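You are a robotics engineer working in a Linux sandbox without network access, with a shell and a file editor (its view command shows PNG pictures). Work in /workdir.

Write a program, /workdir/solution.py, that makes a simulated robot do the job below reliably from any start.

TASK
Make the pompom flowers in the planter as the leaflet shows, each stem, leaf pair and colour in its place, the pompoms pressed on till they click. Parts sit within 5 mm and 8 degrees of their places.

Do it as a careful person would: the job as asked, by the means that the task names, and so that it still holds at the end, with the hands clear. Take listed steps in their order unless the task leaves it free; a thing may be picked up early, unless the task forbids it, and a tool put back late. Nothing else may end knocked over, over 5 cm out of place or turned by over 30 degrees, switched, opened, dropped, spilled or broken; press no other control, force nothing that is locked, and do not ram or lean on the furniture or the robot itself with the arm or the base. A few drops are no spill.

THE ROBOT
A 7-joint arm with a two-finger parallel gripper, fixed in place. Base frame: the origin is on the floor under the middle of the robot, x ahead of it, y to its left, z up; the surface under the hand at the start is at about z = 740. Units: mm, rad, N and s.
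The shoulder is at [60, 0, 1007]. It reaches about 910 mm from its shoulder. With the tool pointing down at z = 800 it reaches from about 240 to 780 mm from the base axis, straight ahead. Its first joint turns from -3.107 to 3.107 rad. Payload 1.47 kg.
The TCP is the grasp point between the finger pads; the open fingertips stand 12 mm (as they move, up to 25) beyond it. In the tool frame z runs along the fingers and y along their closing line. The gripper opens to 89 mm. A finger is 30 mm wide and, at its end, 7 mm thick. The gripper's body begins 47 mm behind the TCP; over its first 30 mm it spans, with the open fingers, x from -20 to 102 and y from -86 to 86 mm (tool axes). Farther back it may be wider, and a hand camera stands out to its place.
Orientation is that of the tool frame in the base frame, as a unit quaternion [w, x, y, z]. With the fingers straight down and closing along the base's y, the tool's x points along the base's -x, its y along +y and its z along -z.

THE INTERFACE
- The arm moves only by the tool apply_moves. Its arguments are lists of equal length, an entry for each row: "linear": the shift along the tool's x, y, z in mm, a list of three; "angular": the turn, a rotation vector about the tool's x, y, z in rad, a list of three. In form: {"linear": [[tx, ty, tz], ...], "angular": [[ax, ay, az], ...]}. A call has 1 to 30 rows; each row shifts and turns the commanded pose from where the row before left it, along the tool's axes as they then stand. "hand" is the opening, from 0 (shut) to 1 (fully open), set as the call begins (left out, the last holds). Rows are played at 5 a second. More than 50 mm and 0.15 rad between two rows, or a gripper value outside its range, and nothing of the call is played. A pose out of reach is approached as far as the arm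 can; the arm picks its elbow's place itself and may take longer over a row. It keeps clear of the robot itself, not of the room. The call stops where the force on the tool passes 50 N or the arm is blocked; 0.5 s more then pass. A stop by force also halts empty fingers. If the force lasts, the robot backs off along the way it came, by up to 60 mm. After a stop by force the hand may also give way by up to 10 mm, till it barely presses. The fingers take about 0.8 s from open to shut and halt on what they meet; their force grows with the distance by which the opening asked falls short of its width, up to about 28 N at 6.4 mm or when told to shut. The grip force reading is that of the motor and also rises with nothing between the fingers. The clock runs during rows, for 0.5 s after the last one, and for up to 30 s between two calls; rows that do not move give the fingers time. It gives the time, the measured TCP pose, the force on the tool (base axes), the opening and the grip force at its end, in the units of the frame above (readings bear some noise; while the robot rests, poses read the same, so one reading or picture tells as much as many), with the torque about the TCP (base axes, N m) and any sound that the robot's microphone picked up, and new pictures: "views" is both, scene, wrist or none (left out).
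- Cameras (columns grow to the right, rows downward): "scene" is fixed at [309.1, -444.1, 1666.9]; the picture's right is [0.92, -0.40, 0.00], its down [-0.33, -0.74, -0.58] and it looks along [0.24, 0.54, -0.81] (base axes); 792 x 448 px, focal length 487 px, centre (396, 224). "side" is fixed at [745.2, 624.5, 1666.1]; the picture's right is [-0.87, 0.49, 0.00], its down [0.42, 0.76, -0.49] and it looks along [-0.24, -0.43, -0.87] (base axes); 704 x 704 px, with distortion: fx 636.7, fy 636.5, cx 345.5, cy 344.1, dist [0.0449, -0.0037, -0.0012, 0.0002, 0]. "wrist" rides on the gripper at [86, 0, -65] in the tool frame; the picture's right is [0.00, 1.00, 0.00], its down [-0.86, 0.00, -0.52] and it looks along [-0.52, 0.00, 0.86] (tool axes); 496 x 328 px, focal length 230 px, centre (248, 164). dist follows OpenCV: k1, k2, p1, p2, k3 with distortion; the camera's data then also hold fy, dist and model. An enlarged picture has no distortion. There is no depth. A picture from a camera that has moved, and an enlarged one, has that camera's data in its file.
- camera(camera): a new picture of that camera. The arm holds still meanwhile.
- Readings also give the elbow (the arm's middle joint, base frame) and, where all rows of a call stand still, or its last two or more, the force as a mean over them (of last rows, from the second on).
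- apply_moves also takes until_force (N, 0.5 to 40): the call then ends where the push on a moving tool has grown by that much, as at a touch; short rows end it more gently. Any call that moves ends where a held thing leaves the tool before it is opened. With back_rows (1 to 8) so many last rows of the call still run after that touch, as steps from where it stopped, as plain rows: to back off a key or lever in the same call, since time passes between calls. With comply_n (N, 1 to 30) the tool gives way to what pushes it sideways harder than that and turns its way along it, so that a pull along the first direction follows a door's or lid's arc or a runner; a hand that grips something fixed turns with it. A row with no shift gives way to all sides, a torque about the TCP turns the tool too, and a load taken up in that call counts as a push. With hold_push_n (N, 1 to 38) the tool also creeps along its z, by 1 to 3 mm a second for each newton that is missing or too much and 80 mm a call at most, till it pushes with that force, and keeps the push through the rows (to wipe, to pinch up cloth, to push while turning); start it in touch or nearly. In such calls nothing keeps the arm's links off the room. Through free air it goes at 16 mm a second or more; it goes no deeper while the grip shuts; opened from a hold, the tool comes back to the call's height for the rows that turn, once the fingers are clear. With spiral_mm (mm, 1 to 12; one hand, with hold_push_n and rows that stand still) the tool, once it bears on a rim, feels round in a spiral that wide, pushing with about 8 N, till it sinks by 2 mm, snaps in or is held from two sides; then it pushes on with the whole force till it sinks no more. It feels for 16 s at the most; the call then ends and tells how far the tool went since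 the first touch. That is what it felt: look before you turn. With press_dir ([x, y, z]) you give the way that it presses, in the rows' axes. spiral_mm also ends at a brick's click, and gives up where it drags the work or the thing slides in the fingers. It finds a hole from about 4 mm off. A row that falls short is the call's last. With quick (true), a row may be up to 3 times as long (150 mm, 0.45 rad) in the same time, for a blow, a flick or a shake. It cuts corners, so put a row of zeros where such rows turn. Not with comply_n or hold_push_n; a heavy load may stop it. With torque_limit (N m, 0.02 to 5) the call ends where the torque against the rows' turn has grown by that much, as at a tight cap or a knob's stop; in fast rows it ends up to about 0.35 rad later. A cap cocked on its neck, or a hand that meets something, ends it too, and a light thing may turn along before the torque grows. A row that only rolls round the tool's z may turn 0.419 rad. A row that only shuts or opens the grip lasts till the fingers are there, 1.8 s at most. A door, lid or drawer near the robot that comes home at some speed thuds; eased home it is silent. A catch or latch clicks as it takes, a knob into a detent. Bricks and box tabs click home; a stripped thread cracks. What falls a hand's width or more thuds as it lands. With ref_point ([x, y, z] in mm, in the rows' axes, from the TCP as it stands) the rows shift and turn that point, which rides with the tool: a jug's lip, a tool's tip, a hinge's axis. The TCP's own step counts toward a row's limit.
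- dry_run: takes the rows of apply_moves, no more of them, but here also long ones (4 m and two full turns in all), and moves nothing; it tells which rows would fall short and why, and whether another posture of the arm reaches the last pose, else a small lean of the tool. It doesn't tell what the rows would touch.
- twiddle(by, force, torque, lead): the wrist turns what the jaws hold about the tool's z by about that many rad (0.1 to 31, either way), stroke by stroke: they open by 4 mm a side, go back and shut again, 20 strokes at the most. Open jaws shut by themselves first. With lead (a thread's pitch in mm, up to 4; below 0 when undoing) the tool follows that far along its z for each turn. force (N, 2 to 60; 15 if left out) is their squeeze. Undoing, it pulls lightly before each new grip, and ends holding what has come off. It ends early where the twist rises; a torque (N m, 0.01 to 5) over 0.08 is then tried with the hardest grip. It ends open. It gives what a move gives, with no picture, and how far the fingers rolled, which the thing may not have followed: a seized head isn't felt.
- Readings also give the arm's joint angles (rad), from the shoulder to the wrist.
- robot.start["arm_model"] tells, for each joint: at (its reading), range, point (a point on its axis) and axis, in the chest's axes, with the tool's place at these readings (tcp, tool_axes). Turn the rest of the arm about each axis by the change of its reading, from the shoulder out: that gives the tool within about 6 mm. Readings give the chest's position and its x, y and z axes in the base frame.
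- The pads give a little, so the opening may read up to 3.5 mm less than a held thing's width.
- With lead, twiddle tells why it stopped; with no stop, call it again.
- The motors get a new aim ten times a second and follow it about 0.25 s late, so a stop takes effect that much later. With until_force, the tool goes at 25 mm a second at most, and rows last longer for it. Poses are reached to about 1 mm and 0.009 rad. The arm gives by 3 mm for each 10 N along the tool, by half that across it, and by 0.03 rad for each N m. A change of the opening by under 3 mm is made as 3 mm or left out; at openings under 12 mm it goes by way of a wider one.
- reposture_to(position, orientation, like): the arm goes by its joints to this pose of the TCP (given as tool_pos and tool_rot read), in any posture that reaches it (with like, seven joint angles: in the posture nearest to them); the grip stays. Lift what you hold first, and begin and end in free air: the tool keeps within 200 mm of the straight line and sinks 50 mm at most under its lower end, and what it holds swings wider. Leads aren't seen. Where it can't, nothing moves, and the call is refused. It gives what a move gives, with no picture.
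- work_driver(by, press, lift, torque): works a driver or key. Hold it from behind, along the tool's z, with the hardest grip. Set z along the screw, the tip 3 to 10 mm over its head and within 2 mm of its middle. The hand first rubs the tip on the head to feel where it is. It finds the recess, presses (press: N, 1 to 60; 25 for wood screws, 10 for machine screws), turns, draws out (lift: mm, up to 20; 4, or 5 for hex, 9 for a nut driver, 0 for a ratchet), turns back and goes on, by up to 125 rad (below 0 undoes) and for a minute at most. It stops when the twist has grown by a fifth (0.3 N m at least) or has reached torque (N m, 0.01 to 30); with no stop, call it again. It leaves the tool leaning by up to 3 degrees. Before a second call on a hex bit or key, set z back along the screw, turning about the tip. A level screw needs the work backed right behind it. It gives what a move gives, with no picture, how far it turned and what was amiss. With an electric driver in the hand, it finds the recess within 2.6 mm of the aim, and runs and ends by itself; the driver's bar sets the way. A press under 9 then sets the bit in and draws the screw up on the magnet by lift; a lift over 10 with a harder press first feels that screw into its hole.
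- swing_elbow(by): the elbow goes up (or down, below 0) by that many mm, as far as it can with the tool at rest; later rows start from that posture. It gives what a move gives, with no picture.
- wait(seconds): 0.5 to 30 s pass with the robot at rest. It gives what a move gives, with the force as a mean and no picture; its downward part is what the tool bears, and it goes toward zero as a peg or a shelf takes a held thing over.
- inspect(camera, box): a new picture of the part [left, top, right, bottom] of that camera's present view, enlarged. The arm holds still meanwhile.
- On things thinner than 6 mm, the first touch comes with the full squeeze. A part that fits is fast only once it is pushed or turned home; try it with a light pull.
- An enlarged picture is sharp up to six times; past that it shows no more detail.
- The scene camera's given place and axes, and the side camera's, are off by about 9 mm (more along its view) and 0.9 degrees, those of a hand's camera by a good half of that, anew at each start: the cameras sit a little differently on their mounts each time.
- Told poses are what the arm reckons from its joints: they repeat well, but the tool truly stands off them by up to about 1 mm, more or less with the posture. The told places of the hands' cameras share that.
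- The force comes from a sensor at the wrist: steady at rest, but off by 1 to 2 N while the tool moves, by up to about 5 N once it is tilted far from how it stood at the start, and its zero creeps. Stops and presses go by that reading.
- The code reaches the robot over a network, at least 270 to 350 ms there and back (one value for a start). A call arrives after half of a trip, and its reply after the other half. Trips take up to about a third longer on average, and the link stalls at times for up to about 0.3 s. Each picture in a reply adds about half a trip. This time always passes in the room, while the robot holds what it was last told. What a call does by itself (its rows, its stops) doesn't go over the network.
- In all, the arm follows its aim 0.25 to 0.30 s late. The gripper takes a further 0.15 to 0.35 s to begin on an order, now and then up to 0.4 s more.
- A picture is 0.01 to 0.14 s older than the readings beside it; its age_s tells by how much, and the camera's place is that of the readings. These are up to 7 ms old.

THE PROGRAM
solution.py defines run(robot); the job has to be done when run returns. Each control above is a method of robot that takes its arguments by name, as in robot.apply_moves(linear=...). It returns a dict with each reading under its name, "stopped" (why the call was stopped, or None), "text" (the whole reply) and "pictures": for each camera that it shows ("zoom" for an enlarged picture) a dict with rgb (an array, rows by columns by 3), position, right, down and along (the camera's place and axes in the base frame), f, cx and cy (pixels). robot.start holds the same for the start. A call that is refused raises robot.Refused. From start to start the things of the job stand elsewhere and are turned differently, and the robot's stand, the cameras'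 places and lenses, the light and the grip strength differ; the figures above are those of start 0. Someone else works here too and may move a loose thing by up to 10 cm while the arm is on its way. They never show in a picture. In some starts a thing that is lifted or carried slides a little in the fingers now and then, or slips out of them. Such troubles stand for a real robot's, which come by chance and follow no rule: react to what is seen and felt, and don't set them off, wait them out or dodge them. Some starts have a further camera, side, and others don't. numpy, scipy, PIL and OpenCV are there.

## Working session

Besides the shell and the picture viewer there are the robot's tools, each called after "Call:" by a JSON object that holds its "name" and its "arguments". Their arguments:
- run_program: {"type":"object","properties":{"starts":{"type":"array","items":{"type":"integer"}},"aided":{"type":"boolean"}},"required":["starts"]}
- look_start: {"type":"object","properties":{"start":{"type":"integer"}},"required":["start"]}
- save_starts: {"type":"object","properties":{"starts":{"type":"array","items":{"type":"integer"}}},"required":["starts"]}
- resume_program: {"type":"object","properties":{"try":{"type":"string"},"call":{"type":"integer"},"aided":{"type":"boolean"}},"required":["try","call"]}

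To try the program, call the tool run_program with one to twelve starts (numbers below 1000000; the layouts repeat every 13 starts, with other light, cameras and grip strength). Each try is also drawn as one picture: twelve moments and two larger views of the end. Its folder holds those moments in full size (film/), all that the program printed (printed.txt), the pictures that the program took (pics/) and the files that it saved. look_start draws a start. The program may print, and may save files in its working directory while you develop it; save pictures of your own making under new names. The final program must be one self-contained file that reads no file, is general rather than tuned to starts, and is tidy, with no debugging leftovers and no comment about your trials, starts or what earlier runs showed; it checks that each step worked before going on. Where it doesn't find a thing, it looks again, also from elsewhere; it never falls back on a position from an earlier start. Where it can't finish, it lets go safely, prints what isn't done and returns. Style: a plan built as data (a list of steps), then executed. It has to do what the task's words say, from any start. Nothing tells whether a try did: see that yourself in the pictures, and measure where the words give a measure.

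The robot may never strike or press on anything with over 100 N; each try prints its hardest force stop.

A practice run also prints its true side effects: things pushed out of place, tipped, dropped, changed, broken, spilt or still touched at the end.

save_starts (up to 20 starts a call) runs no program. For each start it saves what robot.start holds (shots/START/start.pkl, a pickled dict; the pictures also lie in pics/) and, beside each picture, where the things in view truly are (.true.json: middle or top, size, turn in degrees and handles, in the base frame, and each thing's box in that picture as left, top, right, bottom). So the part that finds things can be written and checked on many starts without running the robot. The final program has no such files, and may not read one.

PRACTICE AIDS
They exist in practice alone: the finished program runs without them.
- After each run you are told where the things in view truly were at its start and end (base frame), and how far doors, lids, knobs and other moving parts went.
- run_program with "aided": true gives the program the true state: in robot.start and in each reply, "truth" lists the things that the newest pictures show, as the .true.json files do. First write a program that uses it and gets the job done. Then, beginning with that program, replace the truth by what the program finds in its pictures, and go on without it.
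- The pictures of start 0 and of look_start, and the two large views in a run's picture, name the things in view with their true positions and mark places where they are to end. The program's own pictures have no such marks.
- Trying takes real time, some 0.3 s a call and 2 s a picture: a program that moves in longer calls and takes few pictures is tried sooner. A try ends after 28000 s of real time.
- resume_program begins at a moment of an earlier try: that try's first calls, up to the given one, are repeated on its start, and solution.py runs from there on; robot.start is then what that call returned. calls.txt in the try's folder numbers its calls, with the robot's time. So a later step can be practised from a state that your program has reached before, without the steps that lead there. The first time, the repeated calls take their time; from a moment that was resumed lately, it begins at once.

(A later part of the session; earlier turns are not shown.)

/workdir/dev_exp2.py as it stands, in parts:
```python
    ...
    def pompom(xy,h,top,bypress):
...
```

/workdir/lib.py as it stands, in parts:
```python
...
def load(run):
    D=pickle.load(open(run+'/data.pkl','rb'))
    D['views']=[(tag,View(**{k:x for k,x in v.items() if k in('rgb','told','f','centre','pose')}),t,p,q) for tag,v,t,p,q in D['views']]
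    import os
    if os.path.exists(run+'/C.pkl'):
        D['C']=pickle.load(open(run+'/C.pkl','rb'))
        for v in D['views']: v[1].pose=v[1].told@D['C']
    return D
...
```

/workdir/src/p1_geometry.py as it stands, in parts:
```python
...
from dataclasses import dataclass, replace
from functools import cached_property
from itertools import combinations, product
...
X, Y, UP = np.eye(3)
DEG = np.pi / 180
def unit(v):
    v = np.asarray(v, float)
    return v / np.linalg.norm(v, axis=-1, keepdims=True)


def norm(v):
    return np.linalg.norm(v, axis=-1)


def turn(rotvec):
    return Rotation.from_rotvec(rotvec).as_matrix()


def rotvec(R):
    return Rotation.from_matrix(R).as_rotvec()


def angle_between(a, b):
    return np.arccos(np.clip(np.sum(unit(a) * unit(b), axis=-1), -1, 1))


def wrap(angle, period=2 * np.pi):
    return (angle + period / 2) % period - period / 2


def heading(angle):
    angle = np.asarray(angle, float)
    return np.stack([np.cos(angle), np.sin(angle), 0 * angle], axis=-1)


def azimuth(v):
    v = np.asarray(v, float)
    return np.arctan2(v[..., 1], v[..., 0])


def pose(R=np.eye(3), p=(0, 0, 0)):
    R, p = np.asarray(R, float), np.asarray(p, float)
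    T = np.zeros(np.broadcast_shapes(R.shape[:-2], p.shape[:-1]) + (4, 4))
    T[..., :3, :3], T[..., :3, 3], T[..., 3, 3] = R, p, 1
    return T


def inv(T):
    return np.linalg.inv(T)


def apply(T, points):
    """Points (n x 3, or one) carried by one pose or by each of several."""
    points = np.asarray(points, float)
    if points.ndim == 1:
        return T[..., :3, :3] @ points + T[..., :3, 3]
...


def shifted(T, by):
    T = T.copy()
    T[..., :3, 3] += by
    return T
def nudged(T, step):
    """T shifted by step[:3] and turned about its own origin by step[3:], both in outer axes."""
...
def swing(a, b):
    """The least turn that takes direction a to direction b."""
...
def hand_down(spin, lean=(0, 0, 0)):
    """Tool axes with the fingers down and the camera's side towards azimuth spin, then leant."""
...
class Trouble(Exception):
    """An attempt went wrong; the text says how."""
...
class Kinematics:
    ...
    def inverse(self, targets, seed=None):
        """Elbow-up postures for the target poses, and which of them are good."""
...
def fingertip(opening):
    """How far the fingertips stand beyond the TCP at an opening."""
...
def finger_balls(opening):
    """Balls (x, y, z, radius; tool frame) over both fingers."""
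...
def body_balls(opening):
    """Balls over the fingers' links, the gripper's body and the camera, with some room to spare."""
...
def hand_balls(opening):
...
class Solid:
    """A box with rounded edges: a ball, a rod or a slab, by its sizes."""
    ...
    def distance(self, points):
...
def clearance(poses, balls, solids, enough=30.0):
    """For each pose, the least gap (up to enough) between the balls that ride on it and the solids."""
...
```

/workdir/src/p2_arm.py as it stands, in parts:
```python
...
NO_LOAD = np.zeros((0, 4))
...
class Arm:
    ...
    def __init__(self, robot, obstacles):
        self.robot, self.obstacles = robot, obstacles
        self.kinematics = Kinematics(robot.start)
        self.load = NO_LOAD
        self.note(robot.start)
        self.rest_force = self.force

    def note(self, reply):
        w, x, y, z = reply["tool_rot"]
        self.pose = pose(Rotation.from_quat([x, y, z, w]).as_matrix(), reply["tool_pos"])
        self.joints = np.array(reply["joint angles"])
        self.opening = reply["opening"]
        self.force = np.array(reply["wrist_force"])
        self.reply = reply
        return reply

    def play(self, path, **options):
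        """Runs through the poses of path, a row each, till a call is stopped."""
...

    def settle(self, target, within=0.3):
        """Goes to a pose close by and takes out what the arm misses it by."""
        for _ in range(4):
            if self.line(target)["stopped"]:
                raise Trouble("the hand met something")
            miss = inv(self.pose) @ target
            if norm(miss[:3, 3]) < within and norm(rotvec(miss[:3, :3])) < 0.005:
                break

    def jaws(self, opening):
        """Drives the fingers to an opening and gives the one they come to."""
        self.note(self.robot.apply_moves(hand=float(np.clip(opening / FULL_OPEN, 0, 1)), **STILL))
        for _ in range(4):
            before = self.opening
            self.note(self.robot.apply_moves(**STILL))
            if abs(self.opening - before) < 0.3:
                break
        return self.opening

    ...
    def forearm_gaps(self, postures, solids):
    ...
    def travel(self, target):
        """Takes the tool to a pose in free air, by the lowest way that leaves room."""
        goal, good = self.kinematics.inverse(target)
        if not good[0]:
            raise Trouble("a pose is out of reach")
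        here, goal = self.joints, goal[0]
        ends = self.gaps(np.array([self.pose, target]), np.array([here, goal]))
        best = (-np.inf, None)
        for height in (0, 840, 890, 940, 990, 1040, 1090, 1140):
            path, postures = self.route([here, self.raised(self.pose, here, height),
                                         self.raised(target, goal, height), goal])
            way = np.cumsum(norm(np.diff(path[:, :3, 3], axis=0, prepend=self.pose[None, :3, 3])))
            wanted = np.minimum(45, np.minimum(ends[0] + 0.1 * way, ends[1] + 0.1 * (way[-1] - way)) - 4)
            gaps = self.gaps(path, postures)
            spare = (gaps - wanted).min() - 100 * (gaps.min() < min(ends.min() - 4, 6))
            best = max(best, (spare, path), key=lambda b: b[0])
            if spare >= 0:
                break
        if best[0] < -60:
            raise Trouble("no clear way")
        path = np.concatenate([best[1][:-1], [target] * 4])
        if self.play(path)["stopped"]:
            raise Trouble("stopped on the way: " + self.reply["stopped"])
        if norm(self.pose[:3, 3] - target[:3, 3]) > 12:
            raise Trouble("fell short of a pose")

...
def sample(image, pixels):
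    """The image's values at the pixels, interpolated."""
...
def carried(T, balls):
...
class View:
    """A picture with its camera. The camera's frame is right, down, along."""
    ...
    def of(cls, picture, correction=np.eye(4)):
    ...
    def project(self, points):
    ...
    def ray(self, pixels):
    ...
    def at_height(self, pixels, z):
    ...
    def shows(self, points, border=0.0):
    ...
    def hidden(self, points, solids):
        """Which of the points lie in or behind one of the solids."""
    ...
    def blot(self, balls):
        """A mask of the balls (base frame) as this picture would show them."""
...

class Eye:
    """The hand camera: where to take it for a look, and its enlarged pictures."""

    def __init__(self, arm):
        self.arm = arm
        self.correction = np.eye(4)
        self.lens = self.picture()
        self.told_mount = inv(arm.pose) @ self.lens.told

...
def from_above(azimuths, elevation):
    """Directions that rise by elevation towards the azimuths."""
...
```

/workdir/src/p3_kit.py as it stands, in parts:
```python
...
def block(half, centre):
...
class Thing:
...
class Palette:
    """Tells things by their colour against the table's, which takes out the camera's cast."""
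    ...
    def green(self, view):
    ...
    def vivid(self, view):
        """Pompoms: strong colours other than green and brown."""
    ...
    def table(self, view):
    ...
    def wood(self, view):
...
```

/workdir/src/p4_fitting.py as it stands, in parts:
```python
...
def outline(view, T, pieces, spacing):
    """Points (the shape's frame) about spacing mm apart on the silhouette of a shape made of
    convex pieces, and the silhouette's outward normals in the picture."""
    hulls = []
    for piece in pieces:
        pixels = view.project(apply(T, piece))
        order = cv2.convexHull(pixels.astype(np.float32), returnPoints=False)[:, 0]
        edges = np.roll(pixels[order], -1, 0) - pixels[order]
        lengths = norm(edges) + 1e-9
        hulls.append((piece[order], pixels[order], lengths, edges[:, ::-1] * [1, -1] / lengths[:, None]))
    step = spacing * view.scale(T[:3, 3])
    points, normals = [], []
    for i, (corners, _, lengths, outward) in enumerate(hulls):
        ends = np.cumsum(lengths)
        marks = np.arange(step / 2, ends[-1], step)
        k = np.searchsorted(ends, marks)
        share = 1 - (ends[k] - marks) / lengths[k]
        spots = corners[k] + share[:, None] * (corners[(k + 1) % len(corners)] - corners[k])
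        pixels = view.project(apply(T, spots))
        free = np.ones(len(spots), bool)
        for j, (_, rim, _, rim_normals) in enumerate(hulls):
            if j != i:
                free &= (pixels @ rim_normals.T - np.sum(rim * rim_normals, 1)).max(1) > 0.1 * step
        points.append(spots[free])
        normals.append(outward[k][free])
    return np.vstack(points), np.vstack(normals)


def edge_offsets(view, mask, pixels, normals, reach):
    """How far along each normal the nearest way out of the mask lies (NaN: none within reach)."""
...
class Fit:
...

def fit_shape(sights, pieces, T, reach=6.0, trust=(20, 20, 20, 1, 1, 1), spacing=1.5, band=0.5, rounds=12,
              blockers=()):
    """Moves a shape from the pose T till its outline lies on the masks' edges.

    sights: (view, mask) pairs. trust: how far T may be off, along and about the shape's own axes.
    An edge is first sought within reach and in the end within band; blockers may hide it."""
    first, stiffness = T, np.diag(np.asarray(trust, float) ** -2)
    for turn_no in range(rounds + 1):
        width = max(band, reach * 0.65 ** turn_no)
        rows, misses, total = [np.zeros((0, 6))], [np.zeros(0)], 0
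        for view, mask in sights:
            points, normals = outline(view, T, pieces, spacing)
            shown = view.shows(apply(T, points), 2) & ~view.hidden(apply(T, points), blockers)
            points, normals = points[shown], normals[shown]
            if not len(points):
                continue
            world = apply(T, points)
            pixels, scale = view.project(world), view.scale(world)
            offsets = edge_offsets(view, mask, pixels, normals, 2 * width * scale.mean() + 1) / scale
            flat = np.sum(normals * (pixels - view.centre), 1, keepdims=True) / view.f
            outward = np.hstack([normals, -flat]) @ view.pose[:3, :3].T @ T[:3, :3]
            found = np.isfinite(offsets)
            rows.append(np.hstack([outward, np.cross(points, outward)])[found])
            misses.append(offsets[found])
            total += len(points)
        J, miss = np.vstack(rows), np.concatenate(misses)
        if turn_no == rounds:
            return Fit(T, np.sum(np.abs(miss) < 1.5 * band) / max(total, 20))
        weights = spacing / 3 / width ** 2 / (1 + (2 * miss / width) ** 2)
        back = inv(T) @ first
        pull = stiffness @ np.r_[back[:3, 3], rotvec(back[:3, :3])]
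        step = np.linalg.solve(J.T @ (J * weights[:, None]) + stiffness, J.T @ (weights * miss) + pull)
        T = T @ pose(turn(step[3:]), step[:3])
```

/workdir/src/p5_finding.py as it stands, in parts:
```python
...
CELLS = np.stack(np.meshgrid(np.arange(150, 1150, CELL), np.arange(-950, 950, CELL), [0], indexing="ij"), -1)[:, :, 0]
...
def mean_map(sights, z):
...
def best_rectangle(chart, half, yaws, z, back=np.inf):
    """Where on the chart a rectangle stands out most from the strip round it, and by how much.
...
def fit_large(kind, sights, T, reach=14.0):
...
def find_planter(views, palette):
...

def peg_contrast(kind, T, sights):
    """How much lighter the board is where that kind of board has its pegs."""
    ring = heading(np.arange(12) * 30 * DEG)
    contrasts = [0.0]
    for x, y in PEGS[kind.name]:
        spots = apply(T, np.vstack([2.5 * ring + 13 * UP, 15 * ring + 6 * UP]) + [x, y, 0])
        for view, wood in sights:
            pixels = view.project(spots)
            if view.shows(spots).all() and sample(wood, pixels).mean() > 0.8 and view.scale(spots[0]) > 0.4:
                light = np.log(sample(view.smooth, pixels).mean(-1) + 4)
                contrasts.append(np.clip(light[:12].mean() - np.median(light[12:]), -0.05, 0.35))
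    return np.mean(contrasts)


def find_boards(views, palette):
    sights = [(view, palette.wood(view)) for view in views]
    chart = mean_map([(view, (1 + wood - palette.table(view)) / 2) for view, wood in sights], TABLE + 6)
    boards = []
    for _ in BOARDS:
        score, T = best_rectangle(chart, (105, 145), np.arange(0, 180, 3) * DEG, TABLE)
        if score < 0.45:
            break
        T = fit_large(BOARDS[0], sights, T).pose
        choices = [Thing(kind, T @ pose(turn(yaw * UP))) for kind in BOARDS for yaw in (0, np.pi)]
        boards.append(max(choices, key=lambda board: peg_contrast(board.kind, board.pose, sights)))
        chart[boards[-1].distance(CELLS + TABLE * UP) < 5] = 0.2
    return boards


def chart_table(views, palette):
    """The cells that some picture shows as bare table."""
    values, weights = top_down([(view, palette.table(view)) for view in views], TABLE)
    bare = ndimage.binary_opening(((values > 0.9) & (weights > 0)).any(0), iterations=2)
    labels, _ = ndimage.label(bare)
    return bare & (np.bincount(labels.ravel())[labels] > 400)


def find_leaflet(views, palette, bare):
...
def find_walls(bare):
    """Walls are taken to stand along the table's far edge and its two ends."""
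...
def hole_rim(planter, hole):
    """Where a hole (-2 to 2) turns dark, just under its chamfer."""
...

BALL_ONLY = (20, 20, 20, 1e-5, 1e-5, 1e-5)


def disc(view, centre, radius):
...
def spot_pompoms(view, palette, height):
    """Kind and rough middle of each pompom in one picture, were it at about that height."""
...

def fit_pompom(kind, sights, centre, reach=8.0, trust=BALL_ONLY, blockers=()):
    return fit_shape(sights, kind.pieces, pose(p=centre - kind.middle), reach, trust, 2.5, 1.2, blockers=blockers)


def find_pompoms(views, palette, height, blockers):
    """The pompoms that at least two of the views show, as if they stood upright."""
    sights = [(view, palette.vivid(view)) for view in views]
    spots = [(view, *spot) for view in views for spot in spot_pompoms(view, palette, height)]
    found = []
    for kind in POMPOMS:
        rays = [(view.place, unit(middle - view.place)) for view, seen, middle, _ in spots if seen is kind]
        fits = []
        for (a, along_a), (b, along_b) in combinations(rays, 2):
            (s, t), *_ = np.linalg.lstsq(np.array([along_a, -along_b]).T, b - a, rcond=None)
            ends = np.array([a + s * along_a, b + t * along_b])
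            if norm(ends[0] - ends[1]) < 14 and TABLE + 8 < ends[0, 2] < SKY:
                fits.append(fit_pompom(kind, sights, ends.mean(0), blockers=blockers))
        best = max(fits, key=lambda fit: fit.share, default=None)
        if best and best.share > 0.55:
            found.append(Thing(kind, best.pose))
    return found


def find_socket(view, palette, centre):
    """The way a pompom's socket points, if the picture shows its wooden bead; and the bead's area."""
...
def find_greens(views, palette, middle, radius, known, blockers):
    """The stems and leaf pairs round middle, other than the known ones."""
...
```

View /workdir/v/a.png

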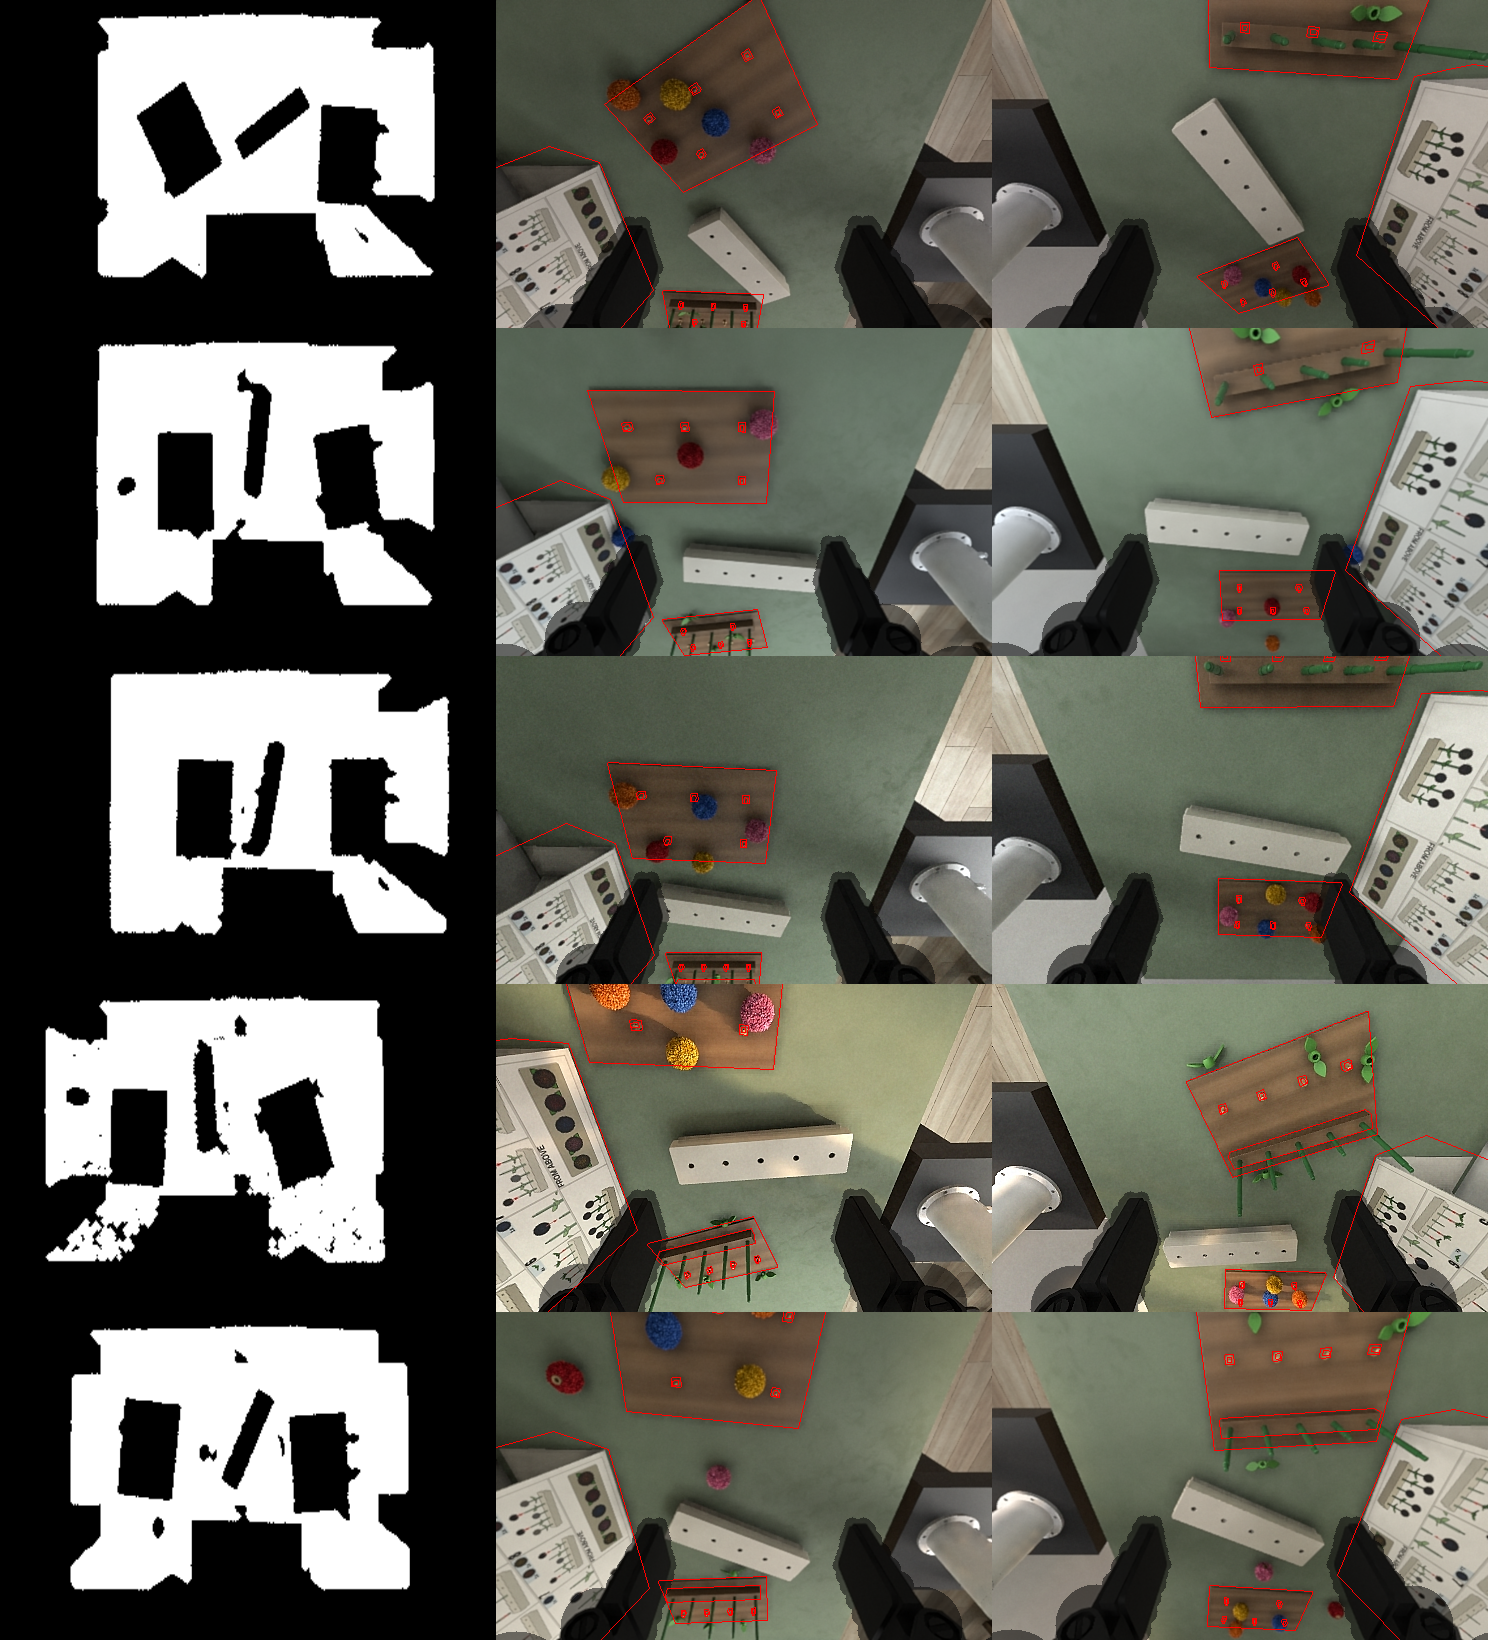

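```bash
cd /workdir && python - <<'EOF'
s=open('src/p2_arm.py').read()
a=s.index('class Eye:')
s=s[:a]+'''def from_above(azimuths, elevations):
    """Directions that rise by each of the elevations towards each of the azimuths."""
    return np.vstack([heading(np.atleast_1d(azimuths)) * np.cos(e) + UP * np.sin(e) for e in np.atleast_1d(elevations)])


class Eye:
    """The hand camera: where to take it for a look, and its enlarged pictures."""

    def __init__(self, arm):
        self.arm = arm
        self.correction = np.eye(4)
        self.lens = View.of(arm.robot.camera(camera="wrist")["pictures"]["wrist"])
        self.told_mount = inv(arm.pose) @ self.lens.told

    @property
    def mount(self):
        """The camera's pose in the tool frame."""
        return self.told_mount @ self.correction

    def in_the_way(self):
        """Balls over what the camera sees of the hand and its load."""
        balls = hand_balls(self.arm.opening)
        return np.vstack([balls[balls[:, 2] > -50], self.arm.load])

    def view_of(self, picture):
        view = View.of(picture, self.correction)
        view.blind = view.blot(carried(self.arm.pose, self.in_the_way() + [0, 0, 0, 2]))
        return view

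    def picture(self):
        return self.view_of(self.arm.robot.camera(camera="wrist")["pictures"]["wrist"])

    def close_up(self, points, border):
        """An enlarged picture that shows the points with border mm round them."""
        points, lens = np.atleast_2d(points), replace(self.lens, pose=self.arm.pose @ self.mount)
        pixels, spare = lens.project(points) + 0.5, border * lens.scale(points)[:, None]
        low, high = np.clip([(pixels - spare).min(0), (pixels + spare).max(0)], 0, lens.size)
        size = lens.size * np.clip(((high - low) / lens.size).max(), 1 / 6, 1)
        corner = np.clip((low + high - size) / 2, 0, lens.size - size)
        box = np.r_[corner, corner + size].round().astype(int).tolist()
        return self.view_of(self.arm.robot.inspect(camera="wrist", box=box)["pictures"]["zoom"])

    def sees(self, tools, point, radius):
        """From which tool poses the ball at point is in the picture and clear of the hand."""
        seen = apply(inv(tools @ self.mount), point)
        size = radius / norm(seen)
        flat = seen[:, :2] / np.maximum(seen[:, 2:], 1.0)
        balls = carried(inv(self.mount), self.in_the_way())
        apart = np.arccos(np.clip(unit(seen) @ unit(balls[:, :3]).T, -1, 1)) - balls[:, 3] / norm(balls[:, :3])
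        inside = np.all(np.abs(flat) < self.lens.centre / self.lens.f - 1.25 * size[:, None], 1)
        return inside & (apart.min(1) > size + 0.03)

    def viewpoint(self, point, radius, places, blockers, solids):
        """The tool pose nearest at hand that puts the camera at one of the places, with a free view
        of the ball at point and room to the solids. None if there is none."""
        arm, mount = self.arm, self.mount
        ways = np.linspace(point + radius * unit(places - point), places, 40)
        room = np.linspace(min(0.7 * radius, 20), 2, 40)[:, None]
        places = places[np.all([np.ones(len(places))] + [(s.distance(ways) > room).all(0) for s in blockers], 0)]
        outward = np.cross(unit((point - arm.kinematics.shoulder) * [1, 1, 0]), UP)
        across = np.cross(UP, outward)
        leans = [0 * UP, 0.3 * outward, 0.6 * outward, -0.4 * outward, 0.45 * across, -0.45 * across]
        axes = np.concatenate([hand_down(np.arange(0, 360, 20) * DEG, lean) for lean in leans])
        tools = pose(axes[None], places[:, None] - axes @ mount[:3, 3]).reshape(-1, 4, 4)
        tools = tools[self.sees(tools, point, radius)]
        if not len(tools):
            return None
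        postures, good = arm.kinematics.inverse(tools)
        askew = angle_between((tools @ mount)[:, :3, 2], point - (tools @ mount)[:, :3, 3])
        cost = np.abs(postures - arm.joints) @ [2, 2, 1, 1, 1, 1, 0.6] + 1.5 * askew
        order = np.flatnonzero(good)[np.argsort(cost[good])]
        for batch in np.array_split(order, len(order) // 25 + 1):
            if len(batch) and (roomy := arm.gaps(tools[batch], postures[batch], solids=solids) > 22).any():
                return tools[batch[roomy.argmax()]]
        return None

    def look(self, point, radius, places, blockers=(), solids=None):
        """Goes and takes an enlarged picture of the ball at point; None if it can't be seen so."""
        target = self.viewpoint(point, radius, places, blockers, solids)
        if target is None:
            return None
        self.arm.travel(target)
        return self.close_up(point, radius)
'''
s=s.replace('''        self.load = NO_LOAD
        self.note(robot.start)
        self.rest_force = self.force
''','''        self.load = NO_LOAD
        self.snaps = 0
        self.note(robot.start)
''')
s=s.replace('''        self.force = np.array(reply["wrist_force"])
        self.reply = reply
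''','''        self.snaps += any(line.startswith("heard") and ("snap" in line or "click" in line)
                          for line in reply["text"].splitlines())
''')
a=s.index('    def settle(');b=s.index('    def jaws(')
s=s[:a]+s[b:]
s=s.replace('''        if self.play(path)["stopped"]:
            raise Trouble("stopped on the way: " + self.reply["stopped"])
''','''        if stopped := self.play(path)["stopped"]:
            raise Trouble("stopped on the way: " + stopped)
''')
open('src/p2_arm.py','w').write(s)

s=open('src/p4_fitting.py').read()
a=s.index('def fit_shape')
s=s[:a]+'''def fit_shape(sights, pieces, T, reach=6.0, trust=(20, 20, 20, 1, 1, 1), spacing=1.5, band=0.5, rounds=12,
              frame=None, blockers=(), usable=None):
    """Moves a shape from the pose T till its outline lies on the masks' edges.

    sights: (view, mask) pairs. An edge is first sought within reach, in the end within band.
    trust: how far T may be off along and about the axes of frame (the base's, at the shape's middle).
    Outline that blockers hide is left out, as is what usable (a test of points) turns down."""
    if frame is None:
        frame = pose(p=apply(T, np.vstack(pieces)).mean(0))
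    first, moved, stiffness = inv(frame) @ T, np.eye(4), np.diag(np.asarray(trust, float) ** -2)
    for round_no in range(rounds + 1):
        T, width = frame @ moved @ first, max(band, reach * 0.65 ** round_no)
        rows, misses, total = [np.zeros((0, 6))], [np.zeros(0)], 0
        for view, mask in sights:
            points, normals = outline(view, T, pieces, spacing)
            points = apply(T, points)
            shown = view.shows(points, 2) & ~view.hidden(points, blockers) & (usable is None or usable(points))
            points, normals = points[shown], normals[shown]
            if not len(points):
                continue
            pixels, scale = view.project(points), view.scale(points)
            offsets = edge_offsets(view, mask, pixels, normals, 2 * width * scale.mean() + 1) / scale
            flat = np.sum(normals * (pixels - view.centre), 1, keepdims=True) / view.f
            outward = np.hstack([normals, -flat]) @ view.pose[:3, :3].T @ frame[:3, :3]
            levers = apply(inv(frame), points) - moved[:3, 3]
            found = np.isfinite(offsets)
            rows.append(np.hstack([outward, np.cross(levers, outward)])[found])
            misses.append(offsets[found])
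            total += len(points)
        J, miss = np.vstack(rows), np.concatenate(misses)
        if round_no == rounds:
            return Fit(T, np.sum(np.abs(miss) < 1.5 * band) / max(total, 20))
        weights = spacing / 3 / width ** 2 / (1 + (2 * miss / width) ** 2)
        pull = stiffness @ np.r_[moved[:3, 3], rotvec(moved[:3, :3])]
        step = np.linalg.solve(J.T @ (J * weights[:, None]) + stiffness, J.T @ (weights * miss) - pull)
        moved = nudged(moved, step)
'''
s=s.replace("step = spacing * view.scale(T[:3, 3])","step = spacing * np.clip(view.scale(apply(T, pieces[0].mean(0))), 0.1, 30)")
open('src/p4_fitting.py','w').write(s)

s=open('src/p5_finding.py').read()
a=s.index('def find_boards');b=s.index('def chart_table')
s=s[:a]+'''def spot_boards(views, palette):
    """The poses of the wooden boards, each up to a half turn."""
    sights = [(view, (1 + palette.wood(view) - palette.table(view)) / 2) for view in views]
    chart, poses = mean_map(sights, TABLE + 6), []
    for _ in BOARDS:
        score, T = best_rectangle(chart, (105, 145), np.arange(0, 180, 3) * DEG, TABLE)
        if score > 0.45:
            poses.append(T)
            chart[Thing(BOARDS[0], T).distance(CELLS + TABLE * UP) < 5] = 0.2
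    return poses


def make_out_board(views, palette, T):
    """Which board lies at about T, and which way round: its pegs tell, in the first view."""
    sights = [(view, palette.wood(view)) for view in views]
    T = fit_large(BOARDS[0], sights, T).pose
    choices = [Thing(kind, T @ pose(turn(yaw * UP))) for kind in BOARDS for yaw in (0, np.pi)]
    return max(choices, key=lambda board: peg_contrast(board, *sights[0]))


'''+s[b:]
a=s.index('def peg_contrast');b=s.index('def spot_boards')
s=s[:a]+'''def peg_contrast(board, view, wood):
    """How much lighter than round about the picture is where the board has its pegs."""
    ring = heading(np.arange(12) * 30 * DEG)
    contrasts = [0.0]
    for x, y in PEGS[board.kind.name]:
        spots = apply(board.pose, np.vstack([3.5 * ring + 13 * UP, 16 * ring + 6 * UP]) + [x, y, 0])
        pixels = view.project(spots)
        wooden = sample(wood, pixels) > 0.5
        if view.shows(spots).all() and wooden[:12].mean() > 0.7 and wooden[12:].mean() > 0.4:
            light = np.log(sample(view.smooth, pixels).mean(-1) + 4)
            contrasts.append(np.clip(np.median(light[:12]) - np.median(light[12:][wooden[12:]]), -0.05, 0.3))
    return np.mean(contrasts)


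'''+s[b:]
s=s.replace('''def fit_pompom(kind, sights, centre, reach=8.0, trust=BALL_ONLY, blockers=()):
    return fit_shape(sights, kind.pieces, pose(p=centre - kind.middle), reach, trust, 2.5, 1.2, blockers=blockers)


''','')
s=s.replace("fits.append(fit_pompom(kind, sights, ends.mean(0), blockers=blockers))","""guess = Thing(kind, pose(p=ends.mean(0) - kind.middle))
                fits.append(refit(guess, views, palette, 8, (20, 20, 20, 1, 1, 1), blockers=blockers))""")
s=s.replace('''    sights = [(view, palette.vivid(view)) for view in views]
    spots = [(view''','''    spots = [(view''')
s=s.replace('''BALL_ONLY = (20, 20, 20, 1e-5, 1e-5, 1e-5)

''','''
def refit(part, views, palette, reach, trust, **options):
    """Fits a part's outline to the views, beginning at its pose. A pompom's outline is fuzzy and
    shows no turn."""
    if part.kind in POMPOMS:
        sights = [(view, palette.vivid(view)) for view in views]
        return fit_shape(sights, part.kind.pieces, part.pose, reach, (*trust[:3], 1e-5, 1e-5, 1e-5), 2.5, 1.2, **options)
    return fit_shape([(view, palette.green(view)) for view in views], part.kind.pieces, part.pose, reach, trust, **options)

''')
open('src/p5_finding.py','w').write(s)
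EOF
cat > src/p6_scene.py <<'EOF'


# ---------------------------------------------------------------- keeping track of the table

TABLE_TOP = block((1500, 1500, 100), [600, 0, TABLE - 100])
UP_TO_THE_SKY = block((1500, 1500, 100), [600, 0, SKY - 115])


class Scene:
    """What stands where, as last seen."""

    def __init__(self):
        self.planter = None     # its pose
        self.boards, self.leaflet, self.walls = [], [], []
        self.bare = None        # the cells that are bare table
        self.loose = []
        self.planted = {}       # step: the pose of its part in the planter's frame
        self.stale = True       # things may be anywhere

    def planted_part(self, step):
        return Thing(step.kind, self.planter @ self.planted[step])

    def planted_parts(self):
        return [self.planted_part(step) for step in self.planted]

    def large(self):
        """The solids that may hide a part."""
        things = self.leaflet + ([] if self.planter is None else [Thing(PLANTER, self.planter)])
        rails = [board.solids[1] for board in self.boards if board.kind is BOARDS[0]]
        return rails + [solid for thing in things for solid in thing.solids]

    def supports(self):
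        return [TABLE_TOP] + [board.solids[0] for board in self.boards]

    def standing(self, without=None):
        """Every solid that stands on the supports, but for one part's."""
        parts = [part for part in self.loose + self.planted_parts() if part is not without]
        pegs = [solid for board in self.boards for solid in board.solids[-2 * len(PEGS[board.kind.name]):]]
        return self.walls + self.large() + pegs + [solid for part in parts for solid in part.solids]

    def solids(self):
        return self.supports() + self.standing() + [UP_TO_THE_SKY] * self.stale

    def free_spots(self, near):
        """A few places of bare table with room round them, the best first."""
        spots = (CELLS + TABLE * UP)[ndimage.binary_erosion(self.bare, iterations=10)][::3]
        solids = self.standing() + self.supports()[1:]
        room = np.min([solid.distance(spots + 10 * UP) for solid in solids], axis=0)
        cost = (np.maximum(0, 150 - room) / 50) ** 2 + ((norm(spots - [60, 0, TABLE]) - 480) / 90) ** 2
        cost += norm(spots - near) / 400 + 100 * (room < 50)
        chosen = []
        while len(chosen) < 5 and cost.min() < 100:
            chosen.append(spots[cost.argmin()])
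            cost[norm(spots - chosen[-1]) < 70] = np.inf
        return chosen


class Finder:
    """Looks over the table and keeps the scene up to date."""

    # Where the camera goes along y for a survey, and which side of the hand it is on.
    STATIONS = ((110, -1), (-390, -1), (-170, 1), (330, 1), (560, 1), (-600, -1))

    def __init__(self, eye, scene):
        self.eye, self.arm, self.scene = eye, eye.arm, scene
        self.palette = None
        self.surveys = 0

    def from_the_sky(self, point, radius, directions):
        """A close-up taken with the whole hand higher than anything on the table."""
        height = max(SKY + 100 - point[2], 3 * radius, 160)
        places = point + directions * height / directions[:, 2:]
        blockers = [solid for solid in self.scene.large() if solid.distance(point) > 0.9 * min(radius, 30)]
        return self.eye.look(point, radius, places, blockers, self.scene.solids() + [UP_TO_THE_SKY])

    def all_round(self, point, radius):
        """Up to three close-ups from well-spread directions."""
        directions, views, used = from_above(np.arange(0, 360, 30) * DEG, np.array([50, 63, 78]) * DEG), [], []
        while len(views) < 3:
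            choice = directions
            if len(views) == 2:
                aside = np.abs(directions @ unit(np.cross(*used))) > 0.35
                choice = directions[aside] if aside.any() else directions
            view = self.from_the_sky(point, radius, choice) or self.from_the_sky(point, radius, directions)
            if view is None:
                break
            views.append(view)
            used.append(unit(view.place - point))
            directions = directions[angle_between(directions, used[-1]) > 32 * DEG]
        return views

    def sweep(self):
        """Wide pictures of the whole table; each sweep takes them from other places."""
        scene, views = self.scene, []
        x = (520, 430, 580)[self.surveys % 3]
        self.surveys += 1
        for y, side in self.STATIONS:
            target = pose(hand_down(side * np.pi / 2), [x, y - 86 * side, SKY + 110])
            postures, good = self.arm.kinematics.inverse(target)
            if good[0] and self.arm.gaps(target, postures)[0] > 50:
                self.arm.travel(target)
                views.append(self.eye.picture())
            if len(views) == 4 and not scene.walls:
                self.palette = Palette(views)
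                self.chart(views)
        return views

    def chart(self, views):
        scene = self.scene
        scene.bare = chart_table(views, self.palette)
        scene.walls = find_walls(scene.bare)
        scene.leaflet = find_leaflet(views, self.palette, scene.bare) or scene.leaflet

    def calibrate(self, planter):
        """Finds how the camera truly sits on the hand, and gives the planter's exact pose."""
        views = []
        for way, elevation in ((0, 88), (90, 55), (135, 48), (180, 55), (270, 55), (0, 55)):
            ways = azimuth(planter[:3, 0]) + (way + np.array([-20, 0, 20])) * DEG
            places = planter[:3, 3] + from_above(ways, elevation * DEG) * 260 / np.sin(elevation * DEG)
            target = self.eye.viewpoint(planter[:3, 3], 90, places, self.scene.large(), None)
            if target is not None:
                self.arm.travel(target)
                views.append(self.eye.close_up([hole_rim(planter, -2), hole_rim(planter, 2)], 30))
        self.eye.correction, planter = calibrate(views, self.palette, planter)
        return planter

    def survey(self):
        """Finds everything anew."""
        scene = self.scene
        scene.stale = True
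        views = self.sweep()
        planter = find_planter(views, self.palette)
        if planter is None:
            raise Trouble("the planter isn't seen")
        if scene.planter is None:
            planter = self.calibrate(planter)
            views = [replace(view, pose=view.told @ self.eye.correction) for view in views]
        # The row counts from the robot's left, and keeps its sense if the planter is moved.
        sense = -Y if scene.planter is None else scene.planter[:3, 0]
        scene.planter = planter @ pose(turn(np.pi * UP * (planter[:3, 0] @ sense < 0)))
        self.chart(views)
        scene.boards = []
        for T in spot_boards(views, self.palette):
            top = self.from_the_sky(T[:3, 3], 120, from_above(np.arange(0, 360, 45) * DEG, [75 * DEG, 88 * DEG]))
            scene.boards.append(make_out_board([top] * (top is not None) + views, self.palette, T))
        self.take_stock(views)
        scene.stale = False

    def on_the_table(self, view, point):
        scene = self.scene
        return (point[0] > 170 and not view.hidden(point[None], scene.walls)[0]
                and not any(view.hidden(point[None] + 4 * UP, thing.solids)[0] for thing in scene.leaflet))

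    def take_stock(self, views):
        """Notes the loose parts that the wide views show, and looks closely at every green one."""
        scene = self.scene
        scene.loose = []
        for kind in set(POMPOMS) - {step.kind for step in scene.planted}:
            spots = [(radius * -view.ray(view.project(middle))[2], middle) for view in views
                     for seen, middle, radius in spot_pompoms(view, self.palette, TABLE + 24)
                     if seen is kind and self.on_the_table(view, middle)]
            if spots:
                scene.loose.append(Thing(kind, pose(p=max(spots, key=lambda spot: spot[0])[1] - kind.middle)))
        tried = []
        while len(tried) < 14:
            spots = [spot for view in views for spot in self.green_spots(view)
                     if all(norm(spot - other) > 30 for other in tried)]
            if not spots:
                break
            tried.append(min(spots, key=lambda spot: norm(spot - self.arm.pose[:3, 3])))
            self.examine(np.mean([spot for spot in spots if norm(spot - tried[-1]) < 75], 0) + 55 * UP, 125)

    def green_spots(self, view):
        """Places on the table of green patches that no known part accounts for."""
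        parts = self.scene.loose + self.scene.planted_parts()
        known = view.blot(np.vstack([NO_LOAD] + [carried(part.pose, part.kind.balls + [0, 0, 0, 7]) for part in parts]))
        labels, count = ndimage.label((self.palette.green(view) > 0) & (known + view.blind == 0))
        spots = []
        for label in range(1, count + 1):
            points = view.at_height(np.argwhere(labels == label)[:, ::-1], TABLE + 15)
            foot = points[norm(points - view.place).argmin()]
            if len(points) > 90 * view.scale(foot) ** 2 > 15 and self.on_the_table(view, foot):
                spots.append(foot)
        return spots

    def examine(self, point, radius):
        """Looks closely at what lies round a point and notes it. Gives the parts and the views."""
        scene, views = self.scene, self.all_round(point, radius)
        if len(views) < 2:
            return [], views

        def covered(part):
            corners = Solid(part.pose @ pose(p=part.kind.middle), np.ptp(part.kind.points, axis=0) / 2, 3).corners
            return np.abs(corners - point)[:, :2].max() < radius + 20 and all(v.shows(corners).all() for v in views)

        blockers = scene.large()
        found = find_greens(views, self.palette, point, radius + 20, scene.planted_parts(), blockers)
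        found += find_pompoms(views, self.palette, point[2], blockers)
        planted = {step.kind for step in scene.planted if step.kind in POMPOMS}
        found = [part for part in found if covered(part) and part.kind not in planted]

        def superseded(old):
            return covered(old) or any(norm(old.centre - new.centre) < 15 or old.kind is new.kind in POMPOMS
                                       for new in found)

        scene.loose = [old for old in scene.loose if not superseded(old)] + found
        return found, views

    def locate(self, kind, doubtful):
        """A loose part of that kind, freshly and closely seen."""
        scene = self.scene
        for _ in range(4):
            if scene.stale:
                self.survey()
            known = [part for part in scene.loose if part.kind is kind]
            if known:
                guess = min(known, key=self.handiness)
                found, views = self.examine(guess.centre, kind.radius + (30 if kind in STEMS else 40))
                found = [part for part in found if part.kind is kind]
                if found:
                    part = min(found, key=lambda part: norm(part.centre - guess.centre))
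                    if kind in POMPOMS:
                        self.orient(part, views, doubtful)
                    return part
            scene.stale = True
        raise Trouble(f"no {kind.name} is found")

    def handiness(self, part):
        """Lower for a part that stands upright, near the robot and near the hand."""
        return 150 * min(part.tilt, 1) + norm(part.centre) / 3 + norm(part.centre - self.arm.pose[:3, 3])

    def orient(self, pompom, views, doubtful):
        """Turns the pompom's pose to where its socket is seen. One that has rolled off its board,
        or is doubtful, is also looked at from low down; a socket that is never seen is underneath."""
        scene, centre = self.scene, pompom.centre
        sightings = [find_socket(view, self.palette, centre) for view in views]
        on_board = any(board.solids[0].distance(centre) < POMPOM_RADIUS + 3 for board in scene.boards)
        ways = list(azimuth(views[-1].place - centre) + np.arange(0, 360, 60) * DEG) * (doubtful or not on_board)
        blockers = scene.standing(without=pompom)
        while ways and max(area for _, area in sightings) < 70:
            socket, area = max(sightings, key=lambda sighting: sighting[1])
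            way = min(ways, key=lambda way: abs(wrap(way - azimuth(socket)))) if area > 8 else ways[0]
            ways.remove(way)
            for elevation in (17, 25):
                directions = from_above(way + np.array([-20, 0, 20]) * DEG, elevation * DEG)
                places = np.vstack([centre + distance * directions for distance in (190, 260, 330)])
                if view := self.eye.look(centre, 27, places, blockers):
                    sightings.append(find_socket(view, self.palette, centre))
                    break
        seen = [socket * area ** 2 for socket, area in sightings if area > 15]
        if seen:
            R = swing(-UP, np.sum(seen, axis=0))
            pompom.pose = pose(R, centre - R @ pompom.kind.middle)
EOF
cat > src/p7_planning.py <<'EOF'


# ---------------------------------------------------------------- choosing grips

@dataclass
class Grip:
    hold: np.ndarray    # the part's pose in the tool frame
    width: float
    cost: float
    firm: bool = True   # good enough to mount the part with
    opening: float = 0.0    # with which the fingers come and go


def pinches(contact, closing, width, angles, depths, offsets, cost, firm=True):
    """Grips that close along an axis through a point of a part. The fingers come from the part's z
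    (or y, if that is the axis), turned about the axis by an angle; the point lies depth behind
    their tips and offset beside their middle."""
    straight = -UP if abs(closing[2]) < 0.5 else Y
    grips = []
    for angle, depth, offset in product(angles, depths, offsets):
        z = turn(angle * DEG * closing) @ straight
        R = np.array([np.cross(closing, z), closing, z]).T
        tool = pose(R, contact - R @ [offset, 0, fingertip(width) - depth])
        grips.append(Grip(inv(tool), width, cost(depth, offset), firm))
    return grips


@cache
def grips_of(kind):
    all_round, grips = range(-180, 180, 15), []
    if kind in STEMS:
        for closing, down in product(heading(np.arange(0, 360, 20) * DEG), (24, 37, 50)):
            if kind.length - down > kind.shoulder + 19:
                grips += pinches((kind.length - down) * UP, closing, 8.0, (-60, -45, -30, -20, -10, 0, 10, 20, 30, 45, 60),
                                 (17, 9, 2), (0,), lambda depth, _: (17 - depth) / 10 + (50 - down) / 50)
                grips += pinches((kind.length - down) * UP, closing, 8.0, (-60, -45, 45, 60),
                                 (6, 3), (-11, 11), lambda depth, _: (20 - depth) / 10)
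    elif kind is LEAF:
        for side in (1, -1):
            grips += pinches(7 * UP, side * Y, 16.8, all_round, (5, 3, 1), (-7, 0, 7),
                             lambda depth, offset: (5 - depth) / 4 + 0.5 * (offset == 0))
            grips += pinches(20.5 * UP, side * X, 67.3, all_round, (14, 9, 5), (-7, 0, 7),
                             lambda depth, offset: 1 + (14 - depth) / 12 + abs(offset) / 14, firm=False)
            grips += pinches(7 * UP, side * UP, 14.0, (-15, 0, 15, 165, 180, 195), (6, 3), (0,),
                             lambda depth, _: 1 + (6 - depth) / 4, firm=False)
    else:
        for closing in heading(np.arange(0, 360, 15) * DEG):
            grips += pinches(kind.middle, closing, 40.5, all_round, (17, 13, 9, 6), (0,),
                             lambda depth, _: (17 - depth) / 12)
    return grips


def awkwardness(tools):
    """A cost for leaning the hand; infinite where it leans too far."""
    lean = np.arctan2(tools[..., 2, 0], -tools[..., 2, 2])
    roll = np.abs(tools[..., 2, 1])
    fine = (lean > -47 * DEG) & (lean < 66 * DEG) & (roll < 0.35)
    return np.where(fine, (lean / np.where(lean > 0, 0.8, 0.6)) ** 2 + (roll / 0.15) ** 2, np.inf)


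def restlessness(kind, R):
    """A cost for laying a part on the table with these axes: low if it will stand upright, higher
    if it will lie so that it can be stood up next."""
    tilt = np.arccos(np.clip(R[..., 2, 2], -1, 1))
    if kind in STEMS:
        return 4 * np.abs(tilt - np.pi / 2)
    if kind is LEAF:
        on_its_side = (np.abs(R[..., 2, 0]) < 0.25) & (tilt < 105 * DEG)
        return np.where(tilt < 25 * DEG, (tilt / 0.25) ** 2, np.where(on_its_side, 9, 12 + 2 * tilt))
    return np.where(tilt < 20 * DEG, (tilt / 0.25) ** 2, 7 + 3 * np.maximum(tilt, 1.4))


class Planner:
    """Finds grips that let the hand both take a part and bring it to where it is wanted."""

    def __init__(self, arm, scene):
        self.arm, self.scene = arm, scene

    def crowding(self, tools, width, opening, rise, without=None):
        """A cost for coming straight down by rise to each of the tool poses and working the fingers
        there; infinite where the arm doesn't reach or something is in the way."""
        arm, costs = self.arm, np.full(len(tools), np.inf)
        standing = self.scene.standing(without)
        balls = np.vstack([finger_balls(width), finger_balls((width + opening) / 2), hand_balls(opening)])
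        index = np.flatnonzero(clearance(tools, balls, self.scene.supports(), 3) > 1.2)
        gaps = np.full(len(index), 8.0)
        for height in np.linspace(0, rise, 4):
            if len(index):
                gaps = np.minimum(gaps, clearance(shifted(tools[index], height * UP), balls, standing, 8))
                index, gaps = index[gaps > 1.2], gaps[gaps > 1.2]
        if len(index):
            postures, good = arm.kinematics.inverse(tools[index])
            good &= arm.kinematics.inverse(shifted(tools[index], rise * UP), postures)[1]
            good &= arm.forearm_gaps(postures, standing + [TABLE_TOP]) > 10
            costs[index[good]] = (3 * (1 - gaps / 8) ** 2 + 0.05 * postures[:, 6] ** 2)[good]
        return costs

    def picks(self, part, grips, rise, without):
        """The grips with which the hand can take the part where it lies, with what that costs."""
        own = [Solid(solid.pose, solid.half, solid.radius) for solid in part.kind.solids]
        found = []
        for width in {grip.width for grip in grips}:
            group = [grip for grip in grips if grip.width == width]
            holds = inv(np.array([grip.hold for grip in group]))
            costs = awkwardness(part.pose @ holds) + [grip.cost for grip in group]
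            index = np.flatnonzero(np.isfinite(costs))
            if len(index):
                index = index[clearance(holds[index], body_balls(width), own, 3) > 1]
            if not len(index):
                continue
            spares = np.array([17.0, 9.0])
            options = [self.crowding(part.pose @ holds[index], width, width + spare, rise, without) for spare in spares]
            options[1] += 1
            for i, spare, cost in zip(index, spares[np.argmin(options, axis=0)], np.min(options, axis=0)):
                if np.isfinite(cost):
                    found.append(replace(group[i], cost=costs[i] + cost, opening=width + spare))
        return found

    def best_place(self, grip, tools, costs, rise):
        """Of the tool poses for letting go, the cheapest that the hand can take, and its cost."""
        costs = costs + awkwardness(tools)
        order, best = np.argsort(costs)[:np.isfinite(costs).sum()], (np.inf, None)
        for batch in np.array_split(order, len(order) // 60 + 1):
            if not len(batch) or costs[batch[0]] + 0.3 >= best[0]:
                break
            totals = costs[batch] + self.crowding(tools[batch], grip.width, grip.width + 14, rise)
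            best = min(best, (totals.min(), tools[batch[totals.argmin()]]), key=lambda b: b[0])
        return best

    def choose(self, picks, places, rise):
        """The pick that, with the best of the places it allows, costs least. None if there is none."""
        bounds = []
        for grip in picks:
            tools, costs = places(grip)
            bounds.append(grip.cost + (costs + awkwardness(tools)).min())
        best = (np.inf, None)
        for tries, i in enumerate(np.argsort(bounds)):
            if bounds[i] + 0.5 >= best[0] or tries > (25 if best[1] else 120):
                break
            cost = picks[i].cost + self.best_place(picks[i], *places(picks[i]), rise)[0]
            best = min(best, (cost, picks[i]), key=lambda b: b[0])
        return best[1]

    def table_places(self, kind, near):
        """A function that gives, for a grip, tool poses that lay the part on free table, and their costs."""
        spots = np.array(self.scene.free_spots(near)).reshape(-1, 3)
        if not len(spots):
            raise Trouble("no free place on the table")
        leant = hand_down(0, np.outer(np.arange(-45, 61, 7.5) * -DEG, Y))
        spins = pose(turn(np.outer(np.arange(0, 360, 30) * DEG, UP)), spots[:, None]).reshape(-1, 4, 4)
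        spot_costs = np.repeat(0.25 * np.arange(len(spots)), 12)

        def places(grip):
            axes = leant @ grip.hold[:3, :3]
            origins = -axes @ kind.middle * [1, 1, 0] - (axes[:, 2] @ kind.points.T).min(1)[:, None] * UP
            tools = pose(axes, origins) @ inv(grip.hold)
            balls = hand_balls(grip.width)
            lift = np.maximum(0, 1.5 - (apply(tools, balls[:, :3])[..., 2] - balls[:, 3]).min(1))
            costs = restlessness(kind, axes) + np.where(lift < 12, lift / 2, np.inf)
            tools = shifted(tools, lift[:, None] * UP)
            return (spins[:, None] @ tools).reshape(-1, 4, 4), (spot_costs[:, None] + costs).ravel()

        return places
EOF
sed -i 's/^from functools import cached_property/from functools import cache, cached_property/' src/p1_geometry.py
```

```text
(no output)
```

```bash
cd /workdir && wc -l src/*.py && tail -5 src/p7_planning.py && cat src/p*.py > /tmp/all.py && python -c "
exec(open('/tmp/all.py').read())
for k in (SHORT,LONG,LEAF,BLUE): print(k.name,len(grips_of(k)),k.radius,k.middle)
"
```

```text
  249 src/p1_geometry.py
  281 src/p2_arm.py
  198 src/p3_kit.py
   89 src/p4_fitting.py
  305 src/p5_finding.py
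  253 src/p6_scene.py
  163 src/p7_planning.py
 1538 total
            costs = restlessness(kind, axes) + np.where(lift < 12, lift / 2, np.inf)
            tools = shifted(tools, lift[:, None] * UP)
            return (spins[:, None] @ tools).reshape(-1, 4, 4), (spot_costs[:, None] + costs).ravel()

        return places
short stem 882 44.828813278961555 [ 0.    0.   44.65]
long stem 2646 77.75295814308289 [ 0.    0.   77.65]
leaf pair 888 34.65337038265846 [ 0.          0.         10.44139544]
blue pompom 2304 20.71782411935259 [-1.58114273e-02  8.22833319e-03  2.00000000e+01]
```

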